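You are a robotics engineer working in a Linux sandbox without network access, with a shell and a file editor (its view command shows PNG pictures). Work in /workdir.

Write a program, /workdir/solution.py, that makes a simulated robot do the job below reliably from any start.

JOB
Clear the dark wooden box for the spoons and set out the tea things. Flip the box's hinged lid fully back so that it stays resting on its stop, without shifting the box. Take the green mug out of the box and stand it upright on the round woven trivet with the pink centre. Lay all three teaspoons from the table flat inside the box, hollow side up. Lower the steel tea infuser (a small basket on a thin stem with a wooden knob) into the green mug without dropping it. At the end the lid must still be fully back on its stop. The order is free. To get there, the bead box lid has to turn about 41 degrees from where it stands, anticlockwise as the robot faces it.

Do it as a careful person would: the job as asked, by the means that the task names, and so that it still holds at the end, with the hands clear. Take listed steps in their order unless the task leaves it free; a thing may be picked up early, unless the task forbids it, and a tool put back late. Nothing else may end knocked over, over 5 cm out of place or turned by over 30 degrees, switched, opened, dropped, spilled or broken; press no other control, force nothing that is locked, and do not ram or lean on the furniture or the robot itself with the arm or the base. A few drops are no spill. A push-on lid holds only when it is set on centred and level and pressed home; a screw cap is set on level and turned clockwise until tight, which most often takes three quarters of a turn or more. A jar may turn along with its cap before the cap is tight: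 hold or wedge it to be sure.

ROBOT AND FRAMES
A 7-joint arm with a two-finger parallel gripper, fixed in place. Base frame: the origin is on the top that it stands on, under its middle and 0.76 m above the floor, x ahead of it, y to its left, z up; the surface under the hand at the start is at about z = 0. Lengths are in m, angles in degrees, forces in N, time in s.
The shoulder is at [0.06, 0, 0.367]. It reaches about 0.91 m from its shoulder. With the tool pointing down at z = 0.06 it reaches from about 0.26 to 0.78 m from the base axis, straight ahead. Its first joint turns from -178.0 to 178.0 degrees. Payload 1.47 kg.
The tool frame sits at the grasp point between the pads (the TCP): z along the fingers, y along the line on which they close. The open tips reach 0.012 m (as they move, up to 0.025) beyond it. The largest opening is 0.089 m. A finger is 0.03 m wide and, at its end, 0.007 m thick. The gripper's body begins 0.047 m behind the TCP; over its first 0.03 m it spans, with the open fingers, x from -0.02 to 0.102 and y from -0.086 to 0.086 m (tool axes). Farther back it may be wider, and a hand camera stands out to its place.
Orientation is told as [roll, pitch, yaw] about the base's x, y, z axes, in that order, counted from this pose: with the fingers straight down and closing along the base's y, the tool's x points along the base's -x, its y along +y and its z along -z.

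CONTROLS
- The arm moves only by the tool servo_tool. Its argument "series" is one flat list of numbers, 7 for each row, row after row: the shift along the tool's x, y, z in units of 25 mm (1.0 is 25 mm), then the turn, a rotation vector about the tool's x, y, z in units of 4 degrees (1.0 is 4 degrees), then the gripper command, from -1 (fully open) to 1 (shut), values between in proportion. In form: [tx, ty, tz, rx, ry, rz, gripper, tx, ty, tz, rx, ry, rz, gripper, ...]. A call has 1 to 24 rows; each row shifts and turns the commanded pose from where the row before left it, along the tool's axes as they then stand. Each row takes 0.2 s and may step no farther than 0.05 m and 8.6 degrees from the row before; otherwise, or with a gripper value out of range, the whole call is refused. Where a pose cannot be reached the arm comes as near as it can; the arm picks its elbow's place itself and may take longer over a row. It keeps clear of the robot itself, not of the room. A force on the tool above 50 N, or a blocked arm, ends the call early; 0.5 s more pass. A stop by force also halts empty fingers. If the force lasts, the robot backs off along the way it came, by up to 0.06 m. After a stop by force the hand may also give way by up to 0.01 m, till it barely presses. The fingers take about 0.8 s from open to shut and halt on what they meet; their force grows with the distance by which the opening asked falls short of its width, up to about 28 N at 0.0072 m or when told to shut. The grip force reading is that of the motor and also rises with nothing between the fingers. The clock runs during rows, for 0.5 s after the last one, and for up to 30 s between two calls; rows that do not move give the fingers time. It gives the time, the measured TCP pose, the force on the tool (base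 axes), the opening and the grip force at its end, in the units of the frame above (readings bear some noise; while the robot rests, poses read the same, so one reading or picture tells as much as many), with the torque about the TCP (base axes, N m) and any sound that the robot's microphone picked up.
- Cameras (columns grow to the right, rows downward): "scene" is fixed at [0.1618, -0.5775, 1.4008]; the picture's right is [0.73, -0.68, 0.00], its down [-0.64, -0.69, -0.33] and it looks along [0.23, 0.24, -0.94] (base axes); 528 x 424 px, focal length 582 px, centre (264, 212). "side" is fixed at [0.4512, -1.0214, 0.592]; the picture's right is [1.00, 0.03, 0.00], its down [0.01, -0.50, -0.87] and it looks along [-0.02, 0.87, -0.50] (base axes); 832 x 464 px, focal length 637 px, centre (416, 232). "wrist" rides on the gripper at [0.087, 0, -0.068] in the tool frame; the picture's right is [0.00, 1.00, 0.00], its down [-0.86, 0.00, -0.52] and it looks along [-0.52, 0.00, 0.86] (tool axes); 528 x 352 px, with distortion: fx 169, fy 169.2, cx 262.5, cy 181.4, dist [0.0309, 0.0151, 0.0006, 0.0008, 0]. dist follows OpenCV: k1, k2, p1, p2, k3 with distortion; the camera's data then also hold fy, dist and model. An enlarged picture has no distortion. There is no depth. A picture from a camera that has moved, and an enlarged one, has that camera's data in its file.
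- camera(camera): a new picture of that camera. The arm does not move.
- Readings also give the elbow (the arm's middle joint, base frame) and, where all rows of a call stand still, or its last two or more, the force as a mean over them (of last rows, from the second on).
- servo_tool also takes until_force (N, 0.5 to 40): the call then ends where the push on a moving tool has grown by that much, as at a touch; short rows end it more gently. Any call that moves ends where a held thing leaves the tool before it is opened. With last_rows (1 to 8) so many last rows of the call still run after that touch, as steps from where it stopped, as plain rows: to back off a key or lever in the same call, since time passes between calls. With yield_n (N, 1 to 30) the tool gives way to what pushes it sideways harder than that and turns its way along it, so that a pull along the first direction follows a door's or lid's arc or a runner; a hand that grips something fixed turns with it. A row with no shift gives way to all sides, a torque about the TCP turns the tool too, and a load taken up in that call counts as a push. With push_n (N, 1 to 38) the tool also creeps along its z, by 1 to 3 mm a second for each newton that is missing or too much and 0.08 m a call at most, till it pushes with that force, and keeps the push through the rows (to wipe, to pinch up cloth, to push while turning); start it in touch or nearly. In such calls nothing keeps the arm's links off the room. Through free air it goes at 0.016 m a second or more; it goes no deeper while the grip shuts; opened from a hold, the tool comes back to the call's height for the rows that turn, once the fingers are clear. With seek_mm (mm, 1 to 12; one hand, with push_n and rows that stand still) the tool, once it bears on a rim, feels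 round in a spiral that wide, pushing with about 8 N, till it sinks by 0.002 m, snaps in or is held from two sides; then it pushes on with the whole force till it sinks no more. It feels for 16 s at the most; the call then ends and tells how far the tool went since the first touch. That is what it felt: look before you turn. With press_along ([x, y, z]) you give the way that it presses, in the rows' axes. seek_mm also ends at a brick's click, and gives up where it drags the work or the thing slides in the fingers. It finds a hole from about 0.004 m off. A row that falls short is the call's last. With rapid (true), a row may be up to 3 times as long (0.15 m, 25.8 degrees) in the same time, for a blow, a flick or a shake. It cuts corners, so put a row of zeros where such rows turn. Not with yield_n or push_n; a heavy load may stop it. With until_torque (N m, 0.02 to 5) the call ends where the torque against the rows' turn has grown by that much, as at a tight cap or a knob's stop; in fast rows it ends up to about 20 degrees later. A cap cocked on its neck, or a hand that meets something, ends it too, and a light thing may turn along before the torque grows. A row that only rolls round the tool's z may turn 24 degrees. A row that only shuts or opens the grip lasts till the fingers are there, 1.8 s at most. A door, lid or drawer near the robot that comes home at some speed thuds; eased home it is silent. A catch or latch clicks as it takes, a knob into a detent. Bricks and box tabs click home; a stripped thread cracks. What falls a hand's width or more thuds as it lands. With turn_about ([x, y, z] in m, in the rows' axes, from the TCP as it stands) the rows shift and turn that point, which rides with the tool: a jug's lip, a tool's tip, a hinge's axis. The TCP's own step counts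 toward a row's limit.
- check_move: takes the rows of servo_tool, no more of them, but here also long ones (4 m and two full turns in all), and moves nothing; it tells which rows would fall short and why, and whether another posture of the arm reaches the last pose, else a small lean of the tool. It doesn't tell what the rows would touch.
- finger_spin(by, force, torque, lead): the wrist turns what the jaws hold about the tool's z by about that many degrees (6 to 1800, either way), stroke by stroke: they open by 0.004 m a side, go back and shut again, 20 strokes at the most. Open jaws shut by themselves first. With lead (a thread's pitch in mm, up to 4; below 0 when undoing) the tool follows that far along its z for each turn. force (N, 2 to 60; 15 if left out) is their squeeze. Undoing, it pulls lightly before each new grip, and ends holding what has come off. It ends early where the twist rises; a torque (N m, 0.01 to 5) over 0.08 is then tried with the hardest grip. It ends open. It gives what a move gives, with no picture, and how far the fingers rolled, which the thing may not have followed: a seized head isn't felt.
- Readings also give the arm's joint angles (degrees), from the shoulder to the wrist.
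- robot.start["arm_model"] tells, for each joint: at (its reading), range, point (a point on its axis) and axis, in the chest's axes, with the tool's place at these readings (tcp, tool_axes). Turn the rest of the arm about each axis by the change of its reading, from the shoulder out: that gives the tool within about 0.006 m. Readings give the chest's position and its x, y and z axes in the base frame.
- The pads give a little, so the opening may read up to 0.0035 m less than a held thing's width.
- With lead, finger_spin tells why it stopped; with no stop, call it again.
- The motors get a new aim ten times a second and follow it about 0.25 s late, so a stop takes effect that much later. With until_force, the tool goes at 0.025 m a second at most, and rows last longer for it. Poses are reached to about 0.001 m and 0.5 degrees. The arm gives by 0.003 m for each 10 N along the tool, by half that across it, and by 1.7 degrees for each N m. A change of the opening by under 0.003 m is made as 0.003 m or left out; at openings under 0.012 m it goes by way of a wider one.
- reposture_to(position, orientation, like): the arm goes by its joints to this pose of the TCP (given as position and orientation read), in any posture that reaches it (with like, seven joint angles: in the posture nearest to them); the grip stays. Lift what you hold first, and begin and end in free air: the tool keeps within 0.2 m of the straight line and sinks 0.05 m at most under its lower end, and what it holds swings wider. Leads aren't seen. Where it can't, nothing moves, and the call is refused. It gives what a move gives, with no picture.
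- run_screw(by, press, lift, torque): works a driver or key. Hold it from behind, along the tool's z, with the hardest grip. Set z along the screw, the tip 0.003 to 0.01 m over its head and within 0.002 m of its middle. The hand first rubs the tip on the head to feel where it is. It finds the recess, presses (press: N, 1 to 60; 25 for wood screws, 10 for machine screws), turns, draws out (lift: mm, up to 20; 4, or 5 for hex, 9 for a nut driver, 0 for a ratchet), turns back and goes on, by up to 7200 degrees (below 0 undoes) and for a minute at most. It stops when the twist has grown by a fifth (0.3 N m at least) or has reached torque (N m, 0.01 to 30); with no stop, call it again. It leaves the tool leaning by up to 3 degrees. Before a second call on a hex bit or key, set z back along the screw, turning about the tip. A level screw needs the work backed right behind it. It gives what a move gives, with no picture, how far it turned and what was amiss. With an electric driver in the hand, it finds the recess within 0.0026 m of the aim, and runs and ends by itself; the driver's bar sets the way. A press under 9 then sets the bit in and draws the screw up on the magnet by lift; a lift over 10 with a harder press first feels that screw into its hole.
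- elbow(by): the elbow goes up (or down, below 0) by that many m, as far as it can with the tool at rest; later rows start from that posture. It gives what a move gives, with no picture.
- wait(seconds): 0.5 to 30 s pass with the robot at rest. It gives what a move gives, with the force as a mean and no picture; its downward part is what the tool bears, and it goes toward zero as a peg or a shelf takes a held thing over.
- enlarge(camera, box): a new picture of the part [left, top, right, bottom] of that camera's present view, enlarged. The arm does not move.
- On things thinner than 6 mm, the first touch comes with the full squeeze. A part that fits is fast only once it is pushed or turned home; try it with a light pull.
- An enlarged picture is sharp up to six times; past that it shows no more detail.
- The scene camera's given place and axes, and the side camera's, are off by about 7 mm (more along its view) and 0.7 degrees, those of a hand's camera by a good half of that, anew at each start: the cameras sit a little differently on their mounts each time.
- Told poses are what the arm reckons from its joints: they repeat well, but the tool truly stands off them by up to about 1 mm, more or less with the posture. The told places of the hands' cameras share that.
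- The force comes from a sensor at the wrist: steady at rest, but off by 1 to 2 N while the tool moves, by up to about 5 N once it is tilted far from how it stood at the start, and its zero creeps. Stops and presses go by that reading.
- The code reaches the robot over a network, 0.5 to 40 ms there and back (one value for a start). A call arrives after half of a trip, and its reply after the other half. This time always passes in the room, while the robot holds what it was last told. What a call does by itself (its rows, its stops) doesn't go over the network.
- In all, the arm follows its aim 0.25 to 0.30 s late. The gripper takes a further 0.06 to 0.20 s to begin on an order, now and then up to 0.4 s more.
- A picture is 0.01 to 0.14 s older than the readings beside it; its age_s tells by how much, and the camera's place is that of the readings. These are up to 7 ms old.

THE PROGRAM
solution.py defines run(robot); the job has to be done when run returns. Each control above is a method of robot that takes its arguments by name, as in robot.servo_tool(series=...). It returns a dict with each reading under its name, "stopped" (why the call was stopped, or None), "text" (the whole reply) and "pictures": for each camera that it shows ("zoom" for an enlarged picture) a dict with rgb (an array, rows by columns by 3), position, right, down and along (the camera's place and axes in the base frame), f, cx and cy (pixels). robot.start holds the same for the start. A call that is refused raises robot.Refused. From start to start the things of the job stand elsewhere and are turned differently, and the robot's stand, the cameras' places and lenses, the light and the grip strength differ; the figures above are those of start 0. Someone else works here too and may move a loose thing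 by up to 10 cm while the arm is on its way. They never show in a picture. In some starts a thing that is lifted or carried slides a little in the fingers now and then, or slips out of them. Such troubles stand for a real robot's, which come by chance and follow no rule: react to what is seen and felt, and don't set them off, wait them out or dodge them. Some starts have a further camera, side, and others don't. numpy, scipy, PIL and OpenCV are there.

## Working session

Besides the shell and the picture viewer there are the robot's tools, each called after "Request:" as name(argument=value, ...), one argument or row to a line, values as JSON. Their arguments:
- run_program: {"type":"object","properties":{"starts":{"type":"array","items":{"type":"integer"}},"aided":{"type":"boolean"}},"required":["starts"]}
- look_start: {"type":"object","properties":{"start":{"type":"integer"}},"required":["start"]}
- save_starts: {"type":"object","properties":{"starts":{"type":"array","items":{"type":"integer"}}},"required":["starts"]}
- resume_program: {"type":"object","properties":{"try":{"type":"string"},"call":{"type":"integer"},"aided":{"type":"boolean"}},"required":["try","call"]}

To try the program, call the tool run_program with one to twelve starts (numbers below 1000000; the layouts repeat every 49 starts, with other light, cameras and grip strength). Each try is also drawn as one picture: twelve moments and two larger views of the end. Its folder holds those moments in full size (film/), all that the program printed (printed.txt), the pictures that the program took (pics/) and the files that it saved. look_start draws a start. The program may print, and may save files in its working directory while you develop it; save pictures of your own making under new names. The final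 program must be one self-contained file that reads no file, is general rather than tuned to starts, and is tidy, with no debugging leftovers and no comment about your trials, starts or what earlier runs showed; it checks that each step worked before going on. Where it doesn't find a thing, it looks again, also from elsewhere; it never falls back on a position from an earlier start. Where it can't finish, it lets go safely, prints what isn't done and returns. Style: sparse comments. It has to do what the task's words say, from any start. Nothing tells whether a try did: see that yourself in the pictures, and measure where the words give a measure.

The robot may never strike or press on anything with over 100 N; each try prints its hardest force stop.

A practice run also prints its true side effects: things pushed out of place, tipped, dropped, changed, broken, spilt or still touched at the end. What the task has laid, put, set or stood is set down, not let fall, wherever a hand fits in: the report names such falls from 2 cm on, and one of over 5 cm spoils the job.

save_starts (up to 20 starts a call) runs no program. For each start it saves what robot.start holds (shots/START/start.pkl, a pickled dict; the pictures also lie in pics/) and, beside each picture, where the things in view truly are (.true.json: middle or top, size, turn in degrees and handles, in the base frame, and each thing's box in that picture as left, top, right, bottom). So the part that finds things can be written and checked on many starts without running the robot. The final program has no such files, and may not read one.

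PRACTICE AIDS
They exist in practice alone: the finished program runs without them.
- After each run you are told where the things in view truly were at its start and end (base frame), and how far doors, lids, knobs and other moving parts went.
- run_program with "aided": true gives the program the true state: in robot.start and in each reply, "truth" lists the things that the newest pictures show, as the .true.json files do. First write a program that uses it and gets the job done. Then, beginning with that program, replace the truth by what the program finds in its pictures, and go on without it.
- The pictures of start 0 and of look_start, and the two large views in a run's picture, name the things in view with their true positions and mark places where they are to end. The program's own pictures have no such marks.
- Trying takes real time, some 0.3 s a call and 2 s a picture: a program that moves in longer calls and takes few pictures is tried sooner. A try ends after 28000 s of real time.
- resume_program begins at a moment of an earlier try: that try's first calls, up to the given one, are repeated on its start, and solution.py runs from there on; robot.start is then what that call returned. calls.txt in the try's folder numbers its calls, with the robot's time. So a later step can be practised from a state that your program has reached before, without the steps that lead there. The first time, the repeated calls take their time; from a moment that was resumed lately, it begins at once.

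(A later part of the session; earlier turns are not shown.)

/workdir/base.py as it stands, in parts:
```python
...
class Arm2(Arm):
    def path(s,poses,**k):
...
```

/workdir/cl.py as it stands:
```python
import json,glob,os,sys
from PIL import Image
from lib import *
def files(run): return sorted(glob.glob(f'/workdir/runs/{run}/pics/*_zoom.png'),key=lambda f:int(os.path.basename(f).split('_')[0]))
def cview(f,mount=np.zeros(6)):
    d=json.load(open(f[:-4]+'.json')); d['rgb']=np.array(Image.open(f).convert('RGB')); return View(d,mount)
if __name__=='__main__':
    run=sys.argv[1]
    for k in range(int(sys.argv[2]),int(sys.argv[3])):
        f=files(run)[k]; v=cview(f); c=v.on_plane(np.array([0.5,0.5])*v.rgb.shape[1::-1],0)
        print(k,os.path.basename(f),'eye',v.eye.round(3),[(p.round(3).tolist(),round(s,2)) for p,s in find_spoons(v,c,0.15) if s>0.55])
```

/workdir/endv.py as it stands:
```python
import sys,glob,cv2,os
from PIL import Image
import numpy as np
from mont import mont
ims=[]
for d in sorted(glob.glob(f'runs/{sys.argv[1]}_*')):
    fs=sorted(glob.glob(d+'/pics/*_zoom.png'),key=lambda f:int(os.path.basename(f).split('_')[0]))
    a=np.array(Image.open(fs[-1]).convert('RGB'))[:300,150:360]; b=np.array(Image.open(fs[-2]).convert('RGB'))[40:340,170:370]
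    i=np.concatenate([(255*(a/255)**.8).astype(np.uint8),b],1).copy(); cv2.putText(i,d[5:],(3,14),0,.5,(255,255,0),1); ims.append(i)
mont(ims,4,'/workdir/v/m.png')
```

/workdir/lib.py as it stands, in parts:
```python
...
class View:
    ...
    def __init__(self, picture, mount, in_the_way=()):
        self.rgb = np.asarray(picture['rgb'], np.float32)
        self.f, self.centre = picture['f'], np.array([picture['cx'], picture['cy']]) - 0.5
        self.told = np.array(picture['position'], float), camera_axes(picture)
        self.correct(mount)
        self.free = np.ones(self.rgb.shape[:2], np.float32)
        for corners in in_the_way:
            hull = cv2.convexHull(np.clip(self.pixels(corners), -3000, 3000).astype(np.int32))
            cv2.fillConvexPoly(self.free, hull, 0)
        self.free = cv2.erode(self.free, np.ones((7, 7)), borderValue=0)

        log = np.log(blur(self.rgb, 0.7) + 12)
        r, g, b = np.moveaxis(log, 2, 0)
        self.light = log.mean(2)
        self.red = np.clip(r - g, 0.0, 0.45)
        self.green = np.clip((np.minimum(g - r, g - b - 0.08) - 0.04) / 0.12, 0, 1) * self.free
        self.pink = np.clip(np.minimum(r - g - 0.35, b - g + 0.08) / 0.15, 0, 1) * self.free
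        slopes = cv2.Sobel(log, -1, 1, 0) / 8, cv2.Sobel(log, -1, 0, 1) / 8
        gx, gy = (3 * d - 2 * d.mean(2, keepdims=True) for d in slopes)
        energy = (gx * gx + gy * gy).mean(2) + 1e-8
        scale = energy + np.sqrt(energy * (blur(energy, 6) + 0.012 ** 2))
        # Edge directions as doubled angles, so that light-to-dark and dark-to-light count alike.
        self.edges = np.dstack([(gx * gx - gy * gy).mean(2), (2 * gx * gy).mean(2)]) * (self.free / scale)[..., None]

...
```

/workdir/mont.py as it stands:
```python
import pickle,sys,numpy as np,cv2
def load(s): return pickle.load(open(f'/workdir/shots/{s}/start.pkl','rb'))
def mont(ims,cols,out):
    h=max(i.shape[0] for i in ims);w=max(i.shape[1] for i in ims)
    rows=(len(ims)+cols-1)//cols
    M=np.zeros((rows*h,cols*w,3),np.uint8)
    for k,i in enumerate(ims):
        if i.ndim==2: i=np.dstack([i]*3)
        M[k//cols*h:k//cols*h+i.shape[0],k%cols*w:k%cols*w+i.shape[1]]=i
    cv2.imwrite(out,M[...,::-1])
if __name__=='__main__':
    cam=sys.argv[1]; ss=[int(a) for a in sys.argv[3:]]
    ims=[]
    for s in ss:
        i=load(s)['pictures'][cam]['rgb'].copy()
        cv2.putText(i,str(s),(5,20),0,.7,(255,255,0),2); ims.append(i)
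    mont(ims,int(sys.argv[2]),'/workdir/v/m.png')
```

Request:
run_program(
  starts=[441,446,447,461,462,465,466,467,468,470,471,472],
)

```text
start 441: the program ran to its end; ended at 290 s after 192 calls; force stops 0; side effects: none; picture: runs/048_start441/film.png
truly, at the start (base frame, m): bead box lid middle [0.569, -0.421, 0.124], turned to 58.6 degrees (shut 0.0, open 100.0); mug middle [0.546, -0.44, 0.054], turned -45.0 degrees; round weaving middle [0.547, -0.071, 0.021], turned -45.0 degrees; teaspoon middle [0.291, -0.359, 0.007], turned -74.0 degrees; teaspoon middle [0.156, -0.255, 0.007], turned 80.0 degrees; teaspoon middle [0.31, -0.16, 0.007], turned 137.0 degrees; filled tea infuser middle [0.82, -0.261, 0.07], turned -59.0 degrees
truly, at the end (base frame, m): bead box lid middle [0.608, -0.382, 0.132], turned to 100.0 degrees (shut 0.0, open 100.0); mug middle [0.567, -0.077, 0.071], turned -46.0 degrees; round weaving middle [0.547, -0.071, 0.019], turned -45.0 degrees; teaspoon middle [0.538, -0.485, 0.013], turned -46.0 degrees; bead box top [0.545, -0.445, 0.006], turned -45.0 degrees; teaspoon middle [0.544, -0.421, 0.013], turned 134.0 degrees; teaspoon middle [0.555, -0.467, 0.013], turned 135.0 degrees; filled tea infuser middle [0.553, -0.061, 0.1], turned -108.0 degrees; bead box middle [0.545, -0.445, 0.028], turned -45.0 degrees; count key middle [0.706, -0.439, 0.02], slid to -0.0 (shut 0.0, open 0.003); row counter middle [0.718, -0.428, 0.01], turned -45.0 degrees; ten-centimetre embroidery hoop middle [0.606, -0.165, 0.005], turned 114.0 degrees; ten-centimetre embroidery hoop outer ring middle [0.61, -0.163, 0.005], turned 114.0 degrees; smallest embroidery hoop middle [0.702, -0.214, 0.014], turned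 55.0 degrees; smallest embroidery hoop outer ring middle [0.705, -0.217, 0.014], turned 55.0 degrees; plain bamboo ring middle [0.702, -0.212, 0.005], turned -45.0 degrees
truly, parts that move: bead box lid turns from 0 (shut) to 100 (open) degrees: 58.6 at the start, 58.6 to 100 on the way, 100 at the end; warmer power key slides from 0 (shut) to 2 (open) mm: -0 at the start, -0 to -0 on the way, -0 at the end; tea bag tag turns from -35 (shut) to 35 (open) degrees: 1.2 at the start, -3.2 to 1.2 on the way, -3.1 at the end; smallest embroidery hoop screw turns from 0 (shut) to 360 (open) degrees: 0 at the start, 0 to 0 on the way, 0 at the end; count key slides from 0 (shut) to 3 (open) mm: -0 at the start, -0 to -0 on the way, -0 at the end; ten-centimetre embroidery hoop screw turns from 0 (shut) to 360 (open) degrees: 0 at the start, 0 to 0 on the way, 0 at the end; pattern book cover turns from 0 (shut) to 175 (open) degrees: -0 at the start, -0 to -0 on the way, -0 at the end; small spray bottle trigger turns from 0 (shut) to 20 (open) degrees: -0 at the start, -0 to -0 on the way, -0 at the end
All done.

start 446: the program ran to its end; ended at 385 s after 255 calls; force stops 0; side effects: none; picture: runs/048_start446/film.png
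truly, at the start (base frame, m): bead box lid middle [0.7, 0.105, 0.124], turned to 58.6 degrees (shut 0.0, open 100.0); mug middle [0.698, 0.075, 0.054], turned 0.0 degrees; round weaving middle [0.437, 0.336, 0.021], turned 0.0 degrees; teaspoon middle [0.374, 0.06, 0.007], turned -143.0 degrees; bead box top [0.7, 0.07, 0.006], turned 0.0 degrees; teaspoon middle [0.423, -0.089, 0.007], turned 21.0 degrees; teaspoon middle [0.572, 0.186, 0.007], turned 5.0 degrees; filled tea infuser middle [0.758, 0.295, 0.07], turned -101.0 degrees; tea bag tag middle [0.302, 0.418, 0.063], turned to 1.2 degrees (shut -35.0, open 35.0); cream mug middle [0.332, 0.444, 0.061], turned 0.0 degrees; coral yarn ball middle [0.558, 0.422, 0.056], turned 0.0 degrees; short speckled yarn middle [0.323, 0.284, 0.005]; long speckled yarn middle [0.311, 0.286, 0.006]; thick speckled yarn middle [0.304, 0.26, 0.007]; ten-centimetre embroidery hoop middle [0.545, 0.312, 0.005], turned 159.0 degrees; charcoal yarn middle [0.309, 0.277, 0.004]
truly, at the end (base frame, m): bead box lid middle [0.7, 0.159, 0.132], turned to 100.0 degrees (shut 0.0, open 100.0); mug middle [0.456, 0.345, 0.07], turned 0.0 degrees; round weaving middle [0.437, 0.337, 0.019], turned 0.0 degrees; teaspoon middle [0.68, 0.087, 0.013], turned -179.0 degrees; bead box top [0.7, 0.07, 0.006], turned 0.0 degrees; teaspoon middle [0.681, 0.061, 0.013], turned 1.0 degrees; teaspoon middle [0.723, 0.037, 0.013], turned 1.0 degrees; filled tea infuser middle [0.436, 0.346, 0.099], turned -142.0 degrees; bead box middle [0.7, 0.07, 0.028], turned 0.0 degrees; count key middle [0.81, 0.189, 0.02], slid to -0.0 (shut 0.0, open 0.003); row counter middle [0.81, 0.205, 0.01], turned 0.0 degrees; red clear key middle [0.825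, 0.223, 0.02], slid to -0.0 (shut 0.0, open 0.003); ten-centimetre embroidery hoop middle [0.545, 0.312, 0.005], turned 159.0 degrees; ten-centimetre embroidery hoop outer ring middle [0.546, 0.316, 0.005], turned 159.0 degrees; smallest embroidery hoop middle [0.648, 0.344, 0.014], turned 100.0 degrees; smallest embroidery hoop outer ring middle [0.652, 0.345, 0.014], turned 100.0 degrees
truly, parts that move: bead box lid turns from 0 (shut) to 100 (open) degrees: 58.6 at the start, 58.6 to 100 on the way, 100 at the end; tea bag tag turns from -35 (shut) to 35 (open) degrees: 1.2 at the start, -1.2 to 1.2 on the way, -0 at the end; count key slides from 0 (shut) to 3 (open) mm: -0 at the start, -0 to -0 on the way, -0 at the end; smallest embroidery hoop screw turns from 0 (shut) to 360 (open) degrees: 0 at the start, 0 to 0 on the way, 0 at the end; ten-centimetre embroidery hoop screw turns from 0 (shut) to 360 (open) degrees: 0 at the start, 0 to 0 on the way, 0 at the end; red clear key slides from 0 (shut) to 3 (open) mm: -0 at the start, -0 to -0 on the way, -0 at the end
lay spoon 2 in the box: the spoon does not lie between the fingers
All done.

start 447: the program ran to its end; ended at 331 s after 215 calls; force stops 0; side effects: none; picture: runs/048_start447/film.png
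truly, at the start (base frame, m): bead box lid middle [0.7, 0.105, 0.124], turned to 58.6 degrees (shut 0.0, open 100.0); mug middle [0.698, 0.075, 0.054], turned 0.0 degrees; round weaving middle [0.437, 0.336, 0.021], turned 0.0 degrees; teaspoon middle [0.487, -0.1, 0.007], turned -169.0 degrees; bead box top [0.7, 0.07, 0.006], turned 0.0 degrees; teaspoon middle [0.292, -0.082, 0.007], turned 114.0 degrees; teaspoon middle [0.447, 0.102, 0.007], turned -179.0 degrees; filled tea infuser middle [0.723, 0.217, 0.07], turned 28.0 degrees; bead box middle [0.7, 0.07, 0.028], turned 0.0 degrees
truly, at the end (base frame, m): bead box lid middle [0.7, 0.159, 0.132], turned to 100.0 degrees (shut 0.0, open 100.0); mug middle [0.455, 0.341, 0.07], turned 1.0 degrees; round weaving middle [0.438, 0.337, 0.019], turned 0.0 degrees; teaspoon middle [0.678, 0.037, 0.013], turned 180.0 degrees; bead box top [0.7, 0.07, 0.006], turned 0.0 degrees; teaspoon middle [0.726, 0.062, 0.013], turned 180.0 degrees; teaspoon middle [0.679, 0.088, 0.013], turned 180.0 degrees; filled tea infuser middle [0.436, 0.341, 0.099], turned 52.0 degrees; bead box middle [0.7, 0.07, 0.028], turned 0.0 degrees; count key middle [0.81, 0.189, 0.02], slid to -0.0 (shut 0.0, open 0.003); row counter middle [0.81, 0.205, 0.01], turned 0.0 degrees; red clear key middle [0.825, 0.223, 0.02], slid to -0.0 (shut 0.0, open 0.003); ten-centimetre embroidery hoop middle [0.545, 0.312, 0.005], turned 159.0 degrees; ten-centimetre embroidery hoop outer ring middle [0.547, 0.316, 0.005], turned 159.0 degrees; smallest embroidery hoop middle [0.648, 0.344, 0.014], turned 100.0 degrees; smallest embroidery hoop outer ring middle [0.652, 0.345, 0.014], turned 100.0 degrees
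truly, parts that move: bead box lid turns from 0 (shut) to 100 (open) degrees: 58.6 at the start, 58.6 to 100 on the way, 100 at the end; tea bag tag turns from -35 (shut) to 35 (open) degrees: 1.2 at the start, 0.1 to 1.2 on the way, 0.1 at the end; count key slides from 0 (shut) to 3 (open) mm: -0 at the start, -0 to -0 on the way, -0 at the end; smallest embroidery hoop screw turns from 0 (shut) to 360 (open) degrees: 0 at the start, 0 to 0 on the way, 0 at the end; ten-centimetre embroidery hoop screw turns from 0 (shut) to 360 (open) degrees: 0 at the start, 0 to 0 on the way, 0 at the end; red clear key slides from 0 (shut) to 3 (open) mm: -0 at the start, -0 to -0 on the way, -0 at the end
All done.

start 461: the program ran to its end; ended at 291 s after 191 calls; force stops 0; side effects: none; picture: runs/048_start461/film.png
truly, at the start (base frame, m): bead box lid middle [0.498, -0.35, 0.124], turned to 58.6 degrees (shut 0.0, open 100.0); mug middle [0.476, -0.37, 0.054], turned -45.0 degrees; round weaving middle [0.476, -0.001, 0.021], turned -45.0 degrees; teaspoon middle [0.12, -0.206, 0.007], turned 116.0 degrees; bead box top [0.474, -0.374, 0.006], turned -45.0 degrees; teaspoon middle [0.262, -0.38, 0.007], turned -171.0 degrees; teaspoon middle [0.369, -0.15, 0.007], turned -52.0 degrees; filled tea infuser middle [0.752, -0.314, 0.07], turned 63.0 degrees
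truly, at the end (base frame, m): bead box lid middle [0.537, -0.311, 0.132], turned to 100.0 degrees (shut 0.0, open 100.0); mug middle [0.495, -0.008, 0.07], turned -45.0 degrees; round weaving middle [0.476, 0.0, 0.019], turned -45.0 degrees; teaspoon middle [0.436, -0.384, 0.013], turned 134.0 degrees; bead box top [0.474, -0.374, 0.006], turned -45.0 degrees; teaspoon middle [0.472, -0.347, 0.013], turned 135.0 degrees; teaspoon middle [0.484, -0.396, 0.013], turned -45.0 degrees; filled tea infuser middle [0.481, 0.006, 0.099], turned 28.0 degrees; bead box middle [0.474, -0.374, 0.028], turned -45.0 degrees; row counter middle [0.647, -0.357, 0.01], turned -45.0 degrees; ten-centimetre embroidery hoop middle [0.535, -0.094, 0.005], turned 114.0 degrees; ten-centimetre embroidery hoop outer ring middle [0.539, -0.092, 0.005], turned 114.0 degrees; smallest embroidery hoop middle [0.631, -0.144, 0.014], turned 55.0 degrees; smallest embroidery hoop outer ring middle [0.635, -0.146, 0.014], turned 55.0 degrees; plain bamboo ring middle [0.631, -0.141, 0.005], turned -45.0 degrees; smallest embroidery hoop screw middle [0.675, -0.166, 0.014], turned to 0.0 degrees (shut 0.0, open 360.0)
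truly, parts that move: bead box lid turns from 0 (shut) to 100 (open) degrees: 58.6 at the start, 58.6 to 100 on the way, 100 at the end; tea bag tag turns from -35 (shut) to 35 (open) degrees: 1.2 at the start, 0.1 to 1.2 on the way, 0.1 at the end; count key slides from 0 (shut) to 3 (open) mm: -0 at the start, -0 to -0 on the way, -0 at the end; red clear key slides from 0 (shut) to 3 (open) mm: -0 at the start, -0 to -0 on the way, -0 at the end; smallest embroidery hoop screw turns from 0 (shut) to 360 (open) degrees: 0 at the start, 0 to 0 on the way, 0 at the end; ten-centimetre embroidery hoop screw turns from 0 (shut) to 360 (open) degrees: 0 at the start, 0 to 0 on the way, 0 at the end; pattern book cover turns from 0 (shut) to 175 (open) degrees: -0 at the start, -0 to -0 on the way, -0 at the end; small spray bottle trigger turns from 0 (shut) to 20 (open) degrees: -0 at the start, -0 to -0 on the way, -0 at the end
All done.

start 462: the program ran to its end; ended at 350 s after 231 calls; force stops 0; side effects: none; picture: runs/048_start462/film.png
truly, at the start (base frame, m): bead box lid middle [0.65, 0.105, 0.124], turned to 58.6 degrees (shut 0.0, open 100.0); mug middle [0.648, 0.075, 0.054], turned 0.0 degrees; round weaving middle [0.387, 0.336, 0.021], turned 0.0 degrees; teaspoon middle [0.333, 0.07, 0.007], turned 26.0 degrees; bead box top [0.65, 0.07, 0.006], turned 0.0 degrees; teaspoon middle [0.294, -0.07, 0.007], turned 118.0 degrees; teaspoon middle [0.599, 0.173, 0.007], turned -176.0 degrees; filled tea infuser middle [0.807, 0.317, 0.07], turned -139.0 degrees
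truly, at the end (base frame, m): bead box lid middle [0.65, 0.159, 0.132], turned to 100.0 degrees (shut 0.0, open 100.0); mug middle [0.408, 0.343, 0.07], turned 0.0 degrees; round weaving middle [0.387, 0.337, 0.019], turned -1.0 degrees; teaspoon middle [0.673, 0.062, 0.013], turned 0.0 degrees; bead box top [0.65, 0.07, 0.006], turned 0.0 degrees; teaspoon middle [0.633, 0.087, 0.013], turned 180.0 degrees; teaspoon middle [0.628, 0.038, 0.013], turned -179.0 degrees; filled tea infuser middle [0.39, 0.34, 0.1], turned -176.0 degrees; bead box middle [0.65, 0.07, 0.028], turned 0.0 degrees; count key middle [0.76, 0.189, 0.02], slid to -0.0 (shut 0.0, open 0.003); row counter middle [0.76, 0.205, 0.01], turned 0.0 degrees; red clear key middle [0.775, 0.223, 0.02], slid to -0.0 (shut 0.0, open 0.003); ten-centimetre embroidery hoop middle [0.495, 0.312, 0.005], turned 159.0 degrees; ten-centimetre embroidery hoop outer ring middle [0.496, 0.316, 0.005], turned 159.0 degrees; smallest embroidery hoop middle [0.598, 0.344, 0.014], turned 100.0 degrees; smallest embroidery hoop outer ring middle [0.602, 0.345, 0.014], turned 100.0 degrees
truly, parts that move: bead box lid turns from 0 (shut) to 100 (open) degrees: 58.6 at the start, 58.6 to 100 on the way, 100 at the end; tea bag tag turns from -35 (shut) to 35 (open) degrees: 1.2 at the start, 0.9 to 1.2 on the way, 0.9 at the end; count key slides from 0 (shut) to 3 (open) mm: -0 at the start, -0 to -0 on the way, -0 at the end; red clear key slides from 0 (shut) to 3 (open) mm: -0 at the start, -0 to -0 on the way, -0 at the end; smallest embroidery hoop screw turns from 0 (shut) to 360 (open) degrees: 0 at the start, 0 to 0 on the way, 0 at the end; ten-centimetre embroidery hoop screw turns from 0 (shut) to 360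 (open) degrees: 0 at the start, 0 to 0 on the way, 0 at the end
All done.

start 465: the program ran to its end; ended at 292 s after 193 calls; force stops 0; side effects: none; picture: runs/048_start465/film.png
truly, at the start (base frame, m): bead box lid middle [0.498, -0.35, 0.124], turned to 58.6 degrees (shut 0.0, open 100.0); mug middle [0.476, -0.37, 0.054], turned -45.0 degrees; round weaving middle [0.476, -0.001, 0.021], turned -45.0 degrees; teaspoon middle [0.337, -0.479, 0.007], turned 124.0 degrees; bead box top [0.474, -0.374, 0.006], turned -45.0 degrees; teaspoon middle [0.082, -0.222, 0.007], turned 110.0 degrees; teaspoon middle [0.255, -0.066, 0.007], turned 177.0 degrees; filled tea infuser middle [0.8, -0.128, 0.07], turned -77.0 degrees; tea bag tag middle [0.438, 0.153, 0.063], turned to 1.2 degrees (shut -35.0, open 35.0); cream mug middle [0.477, 0.15, 0.061], turned -45.0 degrees; coral yarn ball middle [0.623, -0.025, 0.056], turned -45.0 degrees; short speckled yarn middle [0.358, 0.044, 0.005]; long speckled yarn middle [0.351, 0.053, 0.006]; thick speckled yarn middle [0.328, 0.039, 0.007]; charcoal yarn middle [0.343, 0.048, 0.004]; slate yarn middle [0.34, 0.044, 0.003]
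truly, at the end (base frame, m): bead box lid middle [0.537, -0.311, 0.132], turned to 100.0 degrees (shut 0.0, open 100.0); mug middle [0.496, -0.008, 0.07], turned -44.0 degrees; round weaving middle [0.476, 0.0, 0.019], turned -45.0 degrees; teaspoon middle [0.435, -0.382, 0.013], turned 134.0 degrees; bead box top [0.474, -0.374, 0.006], turned -45.0 degrees; teaspoon middle [0.471, -0.347, 0.013], turned 135.0 degrees; teaspoon middle [0.486, -0.397, 0.013], turned 134.0 degrees; filled tea infuser middle [0.482, 0.006, 0.099], turned -126.0 degrees; bead box middle [0.474, -0.374, 0.028], turned -45.0 degrees; count key middle [0.636, -0.368, 0.02], slid to -0.0 (shut 0.0, open 0.003); row counter middle [0.647, -0.357, 0.01], turned -45.0 degrees; ten-centimetre embroidery hoop middle [0.535, -0.094, 0.005], turned 114.0 degrees; ten-centimetre embroidery hoop outer ring middle [0.539, -0.092, 0.005], turned 114.0 degrees; smallest embroidery hoop middle [0.631, -0.144, 0.014], turned 55.0 degrees; smallest embroidery hoop outer ring middle [0.635, -0.146, 0.014], turned 55.0 degrees; plain bamboo ring middle [0.631, -0.141, 0.005], turned -45.0 degrees
truly, parts that move: bead box lid turns from 0 (shut) to 100 (open) degrees: 58.6 at the start, 58.6 to 100 on the way, 100 at the end; tea bag tag turns from -35 (shut) to 35 (open) degrees: 1.2 at the start, 0.3 to 1.2 on the way, 0.3 at the end; count key slides from 0 (shut) to 3 (open) mm: -0 at the start, -0 to -0 on the way, -0 at the end; red clear key slides from 0 (shut) to 3 (open) mm: -0 at the start, -0 to -0 on the way, -0 at the end; smallest embroidery hoop screw turns from 0 (shut) to 360 (open) degrees: 0 at the start, 0 to 0 on the way, 0 at the end; ten-centimetre embroidery hoop screw turns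 from 0 (shut) to 360 (open) degrees: 0 at the start, 0 to 0 on the way, 0 at the end; pattern book cover turns from 0 (shut) to 175 (open) degrees: -0 at the start, -0 to -0 on the way, -0 at the end; small spray bottle trigger turns from 0 (shut) to 20 (open) degrees: -0 at the start, -0 to -0 on the way, -0 at the end
All done.

start 466: the program ran to its end; ended at 292 s after 191 calls; force stops 0; side effects: none; picture: runs/048_start466/film.png
truly, at the start (base frame, m): bead box lid middle [0.7, 0.105, 0.124], turned to 58.6 degrees (shut 0.0, open 100.0); mug middle [0.698, 0.075, 0.054], turned 0.0 degrees; round weaving middle [0.437, 0.336, 0.021], turned 0.0 degrees; teaspoon middle [0.584, -0.086, 0.007], turned -145.0 degrees; bead box top [0.7, 0.07, 0.006], turned 0.0 degrees; teaspoon middle [0.248, -0.011, 0.007], turned -116.0 degrees; teaspoon middle [0.341, 0.115, 0.007], turned -169.0 degrees; filled tea infuser middle [0.813, 0.293, 0.07], turned 111.0 degrees; tea bag tag middle [0.302, 0.418, 0.063], turned to 1.2 degrees (shut -35.0, open 35.0); cream mug middle [0.332, 0.444, 0.061], turned 0.0 degrees; coral yarn ball middle [0.558, 0.422, 0.056], turned 0.0 degrees; amber jar candle middle [0.471, 0.484, 0.044], turned -11.0 degrees; short speckled yarn middle [0.323, 0.284, 0.005]; long speckled yarn middle [0.311, 0.286, 0.006]; ten-centimetre embroidery hoop middle [0.545, 0.312, 0.005], turned 159.0 degrees; ten-centimetre embroidery hoop outer ring middle [0.546, 0.316, 0.005], turned 159.0 degrees
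truly, at the end (base frame, m): bead box lid middle [0.7, 0.159, 0.132], turned to 100.0 degrees (shut 0.0, open 100.0); mug middle [0.456, 0.342, 0.07], turned 1.0 degrees; round weaving middle [0.438, 0.337, 0.019], turned -1.0 degrees; teaspoon middle [0.678, 0.038, 0.013], turned 180.0 degrees; bead box top [0.7, 0.07, 0.006], turned 0.0 degrees; teaspoon middle [0.678, 0.089, 0.013], turned -180.0 degrees; teaspoon middle [0.723, 0.062, 0.013], turned -180.0 degrees; filled tea infuser middle [0.436, 0.342, 0.099], turned 72.0 degrees; bead box middle [0.7, 0.07, 0.028], turned 0.0 degrees; count key middle [0.81, 0.189, 0.02], slid to -0.0 (shut 0.0, open 0.003); row counter middle [0.81, 0.205, 0.01], turned 0.0 degrees; red clear key middle [0.825, 0.223, 0.02], slid to -0.0 (shut 0.0, open 0.003); ten-centimetre embroidery hoop middle [0.545, 0.312, 0.005], turned 159.0 degrees; ten-centimetre embroidery hoop outer ring middle [0.547, 0.316, 0.005], turned 159.0 degrees; smallest embroidery hoop middle [0.648, 0.344, 0.014], turned 100.0 degrees; smallest embroidery hoop outer ring middle [0.652, 0.345, 0.014], turned 100.0 degrees
truly, parts that move: bead box lid turns from 0 (shut) to 100 (open) degrees: 58.6 at the start, 58.6 to 100 on the way, 100 at the end; tea bag tag turns from -35 (shut) to 35 (open) degrees: 1.2 at the start, 0 to 1.2 on the way, 0.1 at the end; count key slides from 0 (shut) to 3 (open) mm: -0 at the start, -0 to -0 on the way, -0 at the end; smallest embroidery hoop screw turns from 0 (shut) to 360 (open) degrees: 0 at the start, 0 to 0 on the way, 0 at the end; ten-centimetre embroidery hoop screw turns from 0 (shut) to 360 (open) degrees: 0 at the start, 0 to 0 on the way, 0 at the end; red clear key slides from 0 (shut) to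 3 (open) mm: -0 at the start, -0 to -0 on the way, -0 at the end
All done.

start 467: the program ran to its end; ended at 318 s after 215 calls; force stops 0; side effects: none; picture: runs/048_start467/film.png
truly, at the start (base frame, m): bead box lid middle [0.7, 0.105, 0.124], turned to 58.6 degrees (shut 0.0, open 100.0); mug middle [0.698, 0.075, 0.054], turned 0.0 degrees; round weaving middle [0.437, 0.336, 0.021], turned 0.0 degrees; teaspoon middle [0.618, -0.071, 0.007], turned -144.0 degrees; bead box top [0.7, 0.07, 0.006], turned 0.0 degrees; teaspoon middle [0.29, -0.023, 0.007], turned -164.0 degrees; teaspoon middle [0.428, 0.14, 0.007], turned 60.0 degrees; filled tea infuser middle [0.677, 0.448, 0.07], turned 74.0 degrees; tea bag tag middle [0.302, 0.418, 0.063], turned to 1.2 degrees (shut -35.0, open 35.0); thick speckled yarn middle [0.304, 0.26, 0.007]; long speckled yarn middle [0.311, 0.286, 0.006]; short speckled yarn middle [0.323, 0.284, 0.005]; slate yarn middle [0.309, 0.271, 0.003]; charcoal yarn middle [0.309, 0.277, 0.004]; blue-grey yarn middle [0.284, 0.286, 0.005]; cream mug middle [0.332, 0.444, 0.061], turned 0.0 degrees
truly, at the end (base frame, m): bead box lid middle [0.7, 0.159, 0.132], turned to 100.0 degrees (shut 0.0, open 100.0); mug middle [0.456, 0.343, 0.07], turned 0.0 degrees; round weaving middle [0.437, 0.337, 0.019], turned 0.0 degrees; teaspoon middle [0.681, 0.086, 0.013], turned 179.0 degrees; bead box top [0.7, 0.07, 0.006], turned 0.0 degrees; teaspoon middle [0.681, 0.036, 0.013], turned 178.0 degrees; teaspoon middle [0.724, 0.061, 0.013], turned 1.0 degrees; filled tea infuser middle [0.438, 0.343, 0.1], turned 20.0 degrees; bead box middle [0.7, 0.07, 0.028], turned 0.0 degrees; row counter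 middle [0.81, 0.205, 0.01], turned 0.0 degrees; ten-centimetre embroidery hoop middle [0.545, 0.312, 0.005], turned 159.0 degrees; ten-centimetre embroidery hoop outer ring middle [0.546, 0.316, 0.005], turned 159.0 degrees; smallest embroidery hoop middle [0.648, 0.344, 0.014], turned 100.0 degrees; smallest embroidery hoop outer ring middle [0.652, 0.345, 0.014], turned 100.0 degrees; plain bamboo ring middle [0.646, 0.346, 0.005], turned 0.0 degrees; smallest embroidery hoop screw middle [0.695, 0.359, 0.014], turned to 0.0 degrees (shut 0.0, open 360.0)
truly, parts that move: bead box lid turns from 0 (shut) to 100 (open) degrees: 58.6 at the start, 58.6 to 100 on the way, 100 at the end; tea bag tag turns from -35 (shut) to 35 (open) degrees: 1.2 at the start, 0.7 to 1.2 on the way, 1.2 at the end; smallest embroidery hoop screw turns from 0 (shut) to 360 (open) degrees: 0 at the start, 0 to 0 on the way, 0 at the end; ten-centimetre embroidery hoop screw turns from 0 (shut) to 360 (open) degrees: 0 at the start, 0 to 0 on the way, 0 at the end; count key slides from 0 (shut) to 3 (open) mm: -0 at the start, -0 to -0 on the way, -0 at the end; red clear key slides from 0 (shut) to 3 (open) mm: -0 at the start, -0 to -0 on the way, -0 at the end
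lay spoon 2 in the box: the spoon does not lie between the fingers
All done.

start 468: the program ran to its end; ended at 318 s after 218 calls; force stops 0; side effects: none; picture: runs/048_start468/film.png
truly, at the start (base frame, m): bead box lid middle [0.7, 0.105, 0.124], turned to 58.6 degrees (shut 0.0, open 100.0); mug middle [0.698, 0.075, 0.054], turned 0.0 degrees; round weaving middle [0.437, 0.336, 0.021], turned 0.0 degrees; teaspoon middle [0.447, 0.027, 0.007], turned 53.0 degrees; teaspoon middle [0.467, -0.091, 0.007], turned 165.0 degrees; teaspoon middle [0.29, 0.092, 0.007], turned -66.0 degrees; filled tea infuser middle [0.782, 0.41, 0.07], turned -123.0 degrees; thick speckled yarn middle [0.304, 0.26, 0.007]
truly, at the end (base frame, m): bead box lid middle [0.7, 0.159, 0.132], turned to 100.0 degrees (shut 0.0, open 100.0); mug middle [0.455, 0.345, 0.07], turned 1.0 degrees; round weaving middle [0.437, 0.336, 0.019], turned 0.0 degrees; teaspoon middle [0.723, 0.037, 0.013], turned 0.0 degrees; bead box top [0.7, 0.07, 0.006], turned 0.0 degrees; teaspoon middle [0.678, 0.087, 0.013], turned 180.0 degrees; teaspoon middle [0.68, 0.061, 0.013], turned -1.0 degrees; filled tea infuser middle [0.436, 0.346, 0.099], turned -171.0 degrees; bead box middle [0.7, 0.07, 0.027], turned 0.0 degrees; count key middle [0.81, 0.189, 0.02], slid to -0.0 (shut 0.0, open 0.003); row counter middle [0.81, 0.205, 0.01], turned 0.0 degrees; ten-centimetre embroidery hoop middle [0.545, 0.312, 0.005], turned 159.0 degrees; ten-centimetre embroidery hoop outer ring middle [0.546, 0.316, 0.005], turned 159.0 degrees; smallest embroidery hoop middle [0.648, 0.344, 0.014], turned 100.0 degrees; smallest embroidery hoop outer ring middle [0.652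, 0.345, 0.014], turned 100.0 degrees; plain bamboo ring middle [0.646, 0.346, 0.005], turned 0.0 degrees
truly, parts that move: bead box lid turns from 0 (shut) to 100 (open) degrees: 58.6 at the start, 58.6 to 100 on the way, 100 at the end; tea bag tag turns from -35 (shut) to 35 (open) degrees: 1.2 at the start, 1 to 1.2 on the way, 1 at the end; count key slides from 0 (shut) to 3 (open) mm: -0 at the start, -0 to -0 on the way, -0 at the end; smallest embroidery hoop screw turns from 0 (shut) to 360 (open) degrees: 0 at the start, 0 to 0 on the way, 0 at the end; ten-centimetre embroidery hoop screw turns from 0 (shut) to 360 (open) degrees: 0 at the start, 0 to 0 on the way, 0 at the end; red clear key slides from 0 (shut) to 3 (open) mm: -0 at the start, -0 to -0 on the way, -0 at the end
lay spoon 2 in the box: the spoon does not lie between the fingers
All done.

start 470: the program ran to its end; ended at 287 s after 191 calls; force stops 0; side effects: none; picture: runs/048_start470/film.png
truly, at the start (base frame, m): bead box lid middle [0.7, 0.105, 0.124], turned to 58.6 degrees (shut 0.0, open 100.0); mug middle [0.698, 0.075, 0.054], turned 0.0 degrees; round weaving middle [0.437, 0.336, 0.021], turned 0.0 degrees; teaspoon middle [0.331, -0.094, 0.007], turned 165.0 degrees; bead box top [0.7, 0.07, 0.006], turned 0.0 degrees; teaspoon middle [0.259, 0.12, 0.007], turned -117.0 degrees; teaspoon middle [0.393, 0.067, 0.007], turned 44.0 degrees; filled tea infuser middle [0.74, 0.451, 0.07], turned 115.0 degrees; tea bag tag middle [0.302, 0.418, 0.063], turned to 1.2 degrees (shut -35.0, open 35.0); cream mug middle [0.332, 0.444, 0.061], turned 0.0 degrees; coral yarn ball middle [0.558, 0.422, 0.056], turned 0.0 degrees; amber jar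 candle middle [0.471, 0.484, 0.044], turned -11.0 degrees; fringed mug rug middle [0.354, 0.431, 0.005], turned 41.0 degrees; long speckled yarn middle [0.311, 0.286, 0.006]; short speckled yarn middle [0.323, 0.284, 0.005]; charcoal yarn middle [0.309, 0.277, 0.004]
truly, at the end (base frame, m): bead box lid middle [0.7, 0.159, 0.132], turned to 100.0 degrees (shut 0.0, open 100.0); mug middle [0.454, 0.343, 0.07], turned 1.0 degrees; round weaving middle [0.437, 0.336, 0.019], turned 0.0 degrees; teaspoon middle [0.678, 0.038, 0.013], turned 180.0 degrees; bead box top [0.7, 0.07, 0.006], turned 0.0 degrees; teaspoon middle [0.724, 0.062, 0.013], turned 179.0 degrees; teaspoon middle [0.724, 0.088, 0.013], turned 0.0 degrees; filled tea infuser middle [0.433, 0.344, 0.099], turned 64.0 degrees; bead box middle [0.7, 0.07, 0.028], turned 0.0 degrees; row counter middle [0.81, 0.205, 0.01], turned 0.0 degrees; ten-centimetre embroidery hoop middle [0.545, 0.312, 0.005], turned 159.0 degrees; ten-centimetre embroidery hoop outer ring middle [0.546, 0.316, 0.005], turned 159.0 degrees; smallest embroidery hoop middle [0.648, 0.344, 0.014], turned 100.0 degrees; smallest embroidery hoop outer ring middle [0.652, 0.345, 0.014], turned 100.0 degrees; plain bamboo ring middle [0.646, 0.346, 0.005], turned 0.0 degrees; smallest embroidery hoop screw middle [0.695, 0.359, 0.014], turned to 0.0 degrees (shut 0.0, open 360.0)
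truly, parts that move: bead box lid turns from 0 (shut) to 100 (open) degrees: 58.6 at the start, 58.6 to 100 on the way, 100 at the end; tea bag tag turns from -35 (shut) to 35 (open) degrees: 1.2 at the start, -0.1 to 1.2 on the way, -0 at the end; count key slides from 0 (shut) to 3 (open) mm: -0 at the start, -0 to -0 on the way, -0 at the end; smallest embroidery hoop screw turns from 0 (shut) to 360 (open) degrees: 0 at the start, 0 to 0 on the way, 0 at the end; ten-centimetre embroidery hoop screw turns from 0 (shut) to 360 (open) degrees: 0 at the start, 0 to 0 on the way, 0 at the end; red clear key slides from 0 (shut) to 3 (open) mm: -0 at the start, -0 to -0 on the way, -0 at the end
All done.

start 471: the program ran to its end; ended at 376 s after 242 calls; force stops 0; side effects: none; picture: runs/048_start471/film.png
truly, at the start (base frame, m): bead box lid middle [0.65, 0.105, 0.124], turned to 58.6 degrees (shut 0.0, open 100.0); mug middle [0.648, 0.075, 0.054], turned 0.0 degrees; round weaving middle [0.387, 0.336, 0.021], turned 0.0 degrees; teaspoon middle [0.275, 0.011, 0.007], turned -168.0 degrees; bead box top [0.65, 0.07, 0.006], turned 0.0 degrees; teaspoon middle [0.446, -0.09, 0.007], turned 67.0 degrees; teaspoon middle [0.432, 0.168, 0.007], turned 174.0 degrees; filled tea infuser middle [0.696, 0.218, 0.07], turned 85.0 degrees
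truly, at the end (base frame, m): bead box lid middle [0.65, 0.159, 0.132], turned to 100.0 degrees (shut 0.0, open 100.0); mug middle [0.405, 0.341, 0.07], turned 1.0 degrees; round weaving middle [0.388, 0.337, 0.019], turned -1.0 degrees; teaspoon middle [0.629, 0.088, 0.013], turned 179.0 degrees; bead box top [0.65, 0.07, 0.006], turned 0.0 degrees; teaspoon middle [0.673, 0.036, 0.013], turned 0.0 degrees; teaspoon middle [0.63, 0.062, 0.013], turned -1.0 degrees; filled tea infuser middle [0.387, 0.342, 0.099], turned 112.0 degrees; bead box middle [0.65, 0.07, 0.028], turned 0.0 degrees; count key middle [0.76, 0.189, 0.02], slid to -0.0 (shut 0.0, open 0.003); row counter middle [0.76, 0.205, 0.01], turned 0.0 degrees; red clear key middle [0.775, 0.223, 0.02], slid to -0.0 (shut 0.0, open 0.003); ten-centimetre embroidery hoop middle [0.495, 0.312, 0.005], turned 159.0 degrees; ten-centimetre embroidery hoop outer ring middle [0.496, 0.316, 0.005], turned 159.0 degrees; smallest embroidery hoop middle [0.598, 0.344, 0.014], turned 100.0 degrees; smallest embroidery hoop outer ring middle [0.602, 0.345, 0.014], turned 100.0 degrees
truly, parts that move: bead box lid turns from 0 (shut) to 100 (open) degrees: 58.6 at the start, 58.6 to 100 on the way, 100 at the end; tea bag tag turns from -35 (shut) to 35 (open) degrees: 1.2 at the start, -0.1 to 1.2 on the way, -0 at the end; count key slides from 0 (shut) to 3 (open) mm: -0 at the start, -0 to -0 on the way, -0 at the end; red clear key slides from 0 (shut) to 3 (open) mm: -0 at the start, -0 to -0 on the way, -0 at the end; smallest embroidery hoop screw turns from 0 (shut) to 360 (open) degrees: 0 at the start, 0 to 0 on the way, 0 at the end; ten-centimetre embroidery hoop screw turns from 0 (shut) to 360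 (open) degrees: 0 at the start, 0 to 0 on the way, 0 at the end
lay spoon 3 in the box: the spoon does not lie between the fingers
All done.

start 472: the program ran to its end; ended at 285 s after 192 calls; force stops 0; side effects: none; picture: runs/048_start472/film.png
truly, at the start (base frame, m): bead box lid middle [0.7, 0.105, 0.124], turned to 58.6 degrees (shut 0.0, open 100.0); mug middle [0.698, 0.075, 0.054], turned 0.0 degrees; round weaving middle [0.437, 0.336, 0.021], turned 0.0 degrees; teaspoon middle [0.364, -0.082, 0.007], turned 177.0 degrees; bead box top [0.7, 0.07, 0.006], turned 0.0 degrees; teaspoon middle [0.364, 0.036, 0.007], turned 77.0 degrees; teaspoon middle [0.413, 0.155, 0.007], turned -6.0 degrees; filled tea infuser middle [0.8, 0.325, 0.07], turned 66.0 degrees
truly, at the end (base frame, m): bead box lid middle [0.7, 0.159, 0.132], turned to 100.0 degrees (shut 0.0, open 100.0); mug middle [0.454, 0.345, 0.07], turned 0.0 degrees; round weaving middle [0.437, 0.337, 0.019], turned 0.0 degrees; teaspoon middle [0.678, 0.037, 0.013], turned 180.0 degrees; bead box top [0.7, 0.07, 0.006], turned 0.0 degrees; teaspoon middle [0.723, 0.088, 0.013], turned 0.0 degrees; teaspoon middle [0.679, 0.063, 0.013], turned -1.0 degrees; filled tea infuser middle [0.435, 0.345, 0.099], turned 25.0 degrees; bead box middle [0.7, 0.07, 0.028], turned 0.0 degrees; count key middle [0.81, 0.189, 0.02], slid to -0.0 (shut 0.0, open 0.003); row counter middle [0.81, 0.205, 0.01], turned 0.0 degrees; ten-centimetre embroidery hoop middle [0.545, 0.312, 0.005], turned 159.0 degrees; ten-centimetre embroidery hoop outer ring middle [0.546, 0.316, 0.005], turned 159.0 degrees; smallest embroidery hoop middle [0.648, 0.344, 0.014], turned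 100.0 degrees; smallest embroidery hoop outer ring middle [0.652, 0.345, 0.014], turned 100.0 degrees; plain bamboo ring middle [0.646, 0.346, 0.005], turned 0.0 degrees
truly, parts that move: bead box lid turns from 0 (shut) to 100 (open) degrees: 58.6 at the start, 58.6 to 100 on the way, 100 at the end; tea bag tag turns from -35 (shut) to 35 (open) degrees: 1.2 at the start, 0.1 to 1.2 on the way, 0.1 at the end; smallest embroidery hoop screw turns from 0 (shut) to 360 (open) degrees: 0 at the start, 0 to 0 on the way, 0 at the end; ten-centimetre embroidery hoop screw turns from 0 (shut) to 360 (open) degrees: 0 at the start, 0 to 0 on the way, 0 at the end; count key slides from 0 (shut) to 3 (open) mm: -0 at the start, -0 to -0 on the way, -0 at the end; red clear key slides from 0 (shut) to 3 (open) mm: -0 at the start, -0 to -0 on the way, -0 at the end
All done.
```

```bash
cd /workdir && python endv.py 048 && cat > retry.py <<'E'
import sys, re, cv2, numpy as np, mont
from cl import *
ims = []
for run in sys.argv[1:]:
    fs = files(run)
    z = [json.load(open(f[:-4] + '.json'))['position'] for f in fs]
    low = [k for k in range(1, len(fs)) if z[k][2] < 0.115 and z[k - 1][2] < 0.2]
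    for a, b in zip(low, low[1:]):
        if np.hypot(z[a][0] - z[b][0], z[a][1] - z[b][1]) < 0.2 and not any(0.17 < z[k][2] < 0.2 and k < b - 1 for k in range(a + 1, b) if 'box' in ''):
            pass
    for k in low:
        pair = np.hstack([cv2.resize(cv2.imread(fs[j])[..., ::-1], (220, 147)) for j in (k - 1, k)])
        pair = np.ascontiguousarray(pair); cv2.putText(pair, run[4:] + ' ' + os.path.basename(fs[k])[:3], (3, 14), 0, 0.5, (255, 255, 0), 1); ims.append(pair)
mont.mont(ims, 4, 'v/a.png')
E
python retry.py 048_start446 048_start467 048_start468 048_start471
```

```text
(no output)
```

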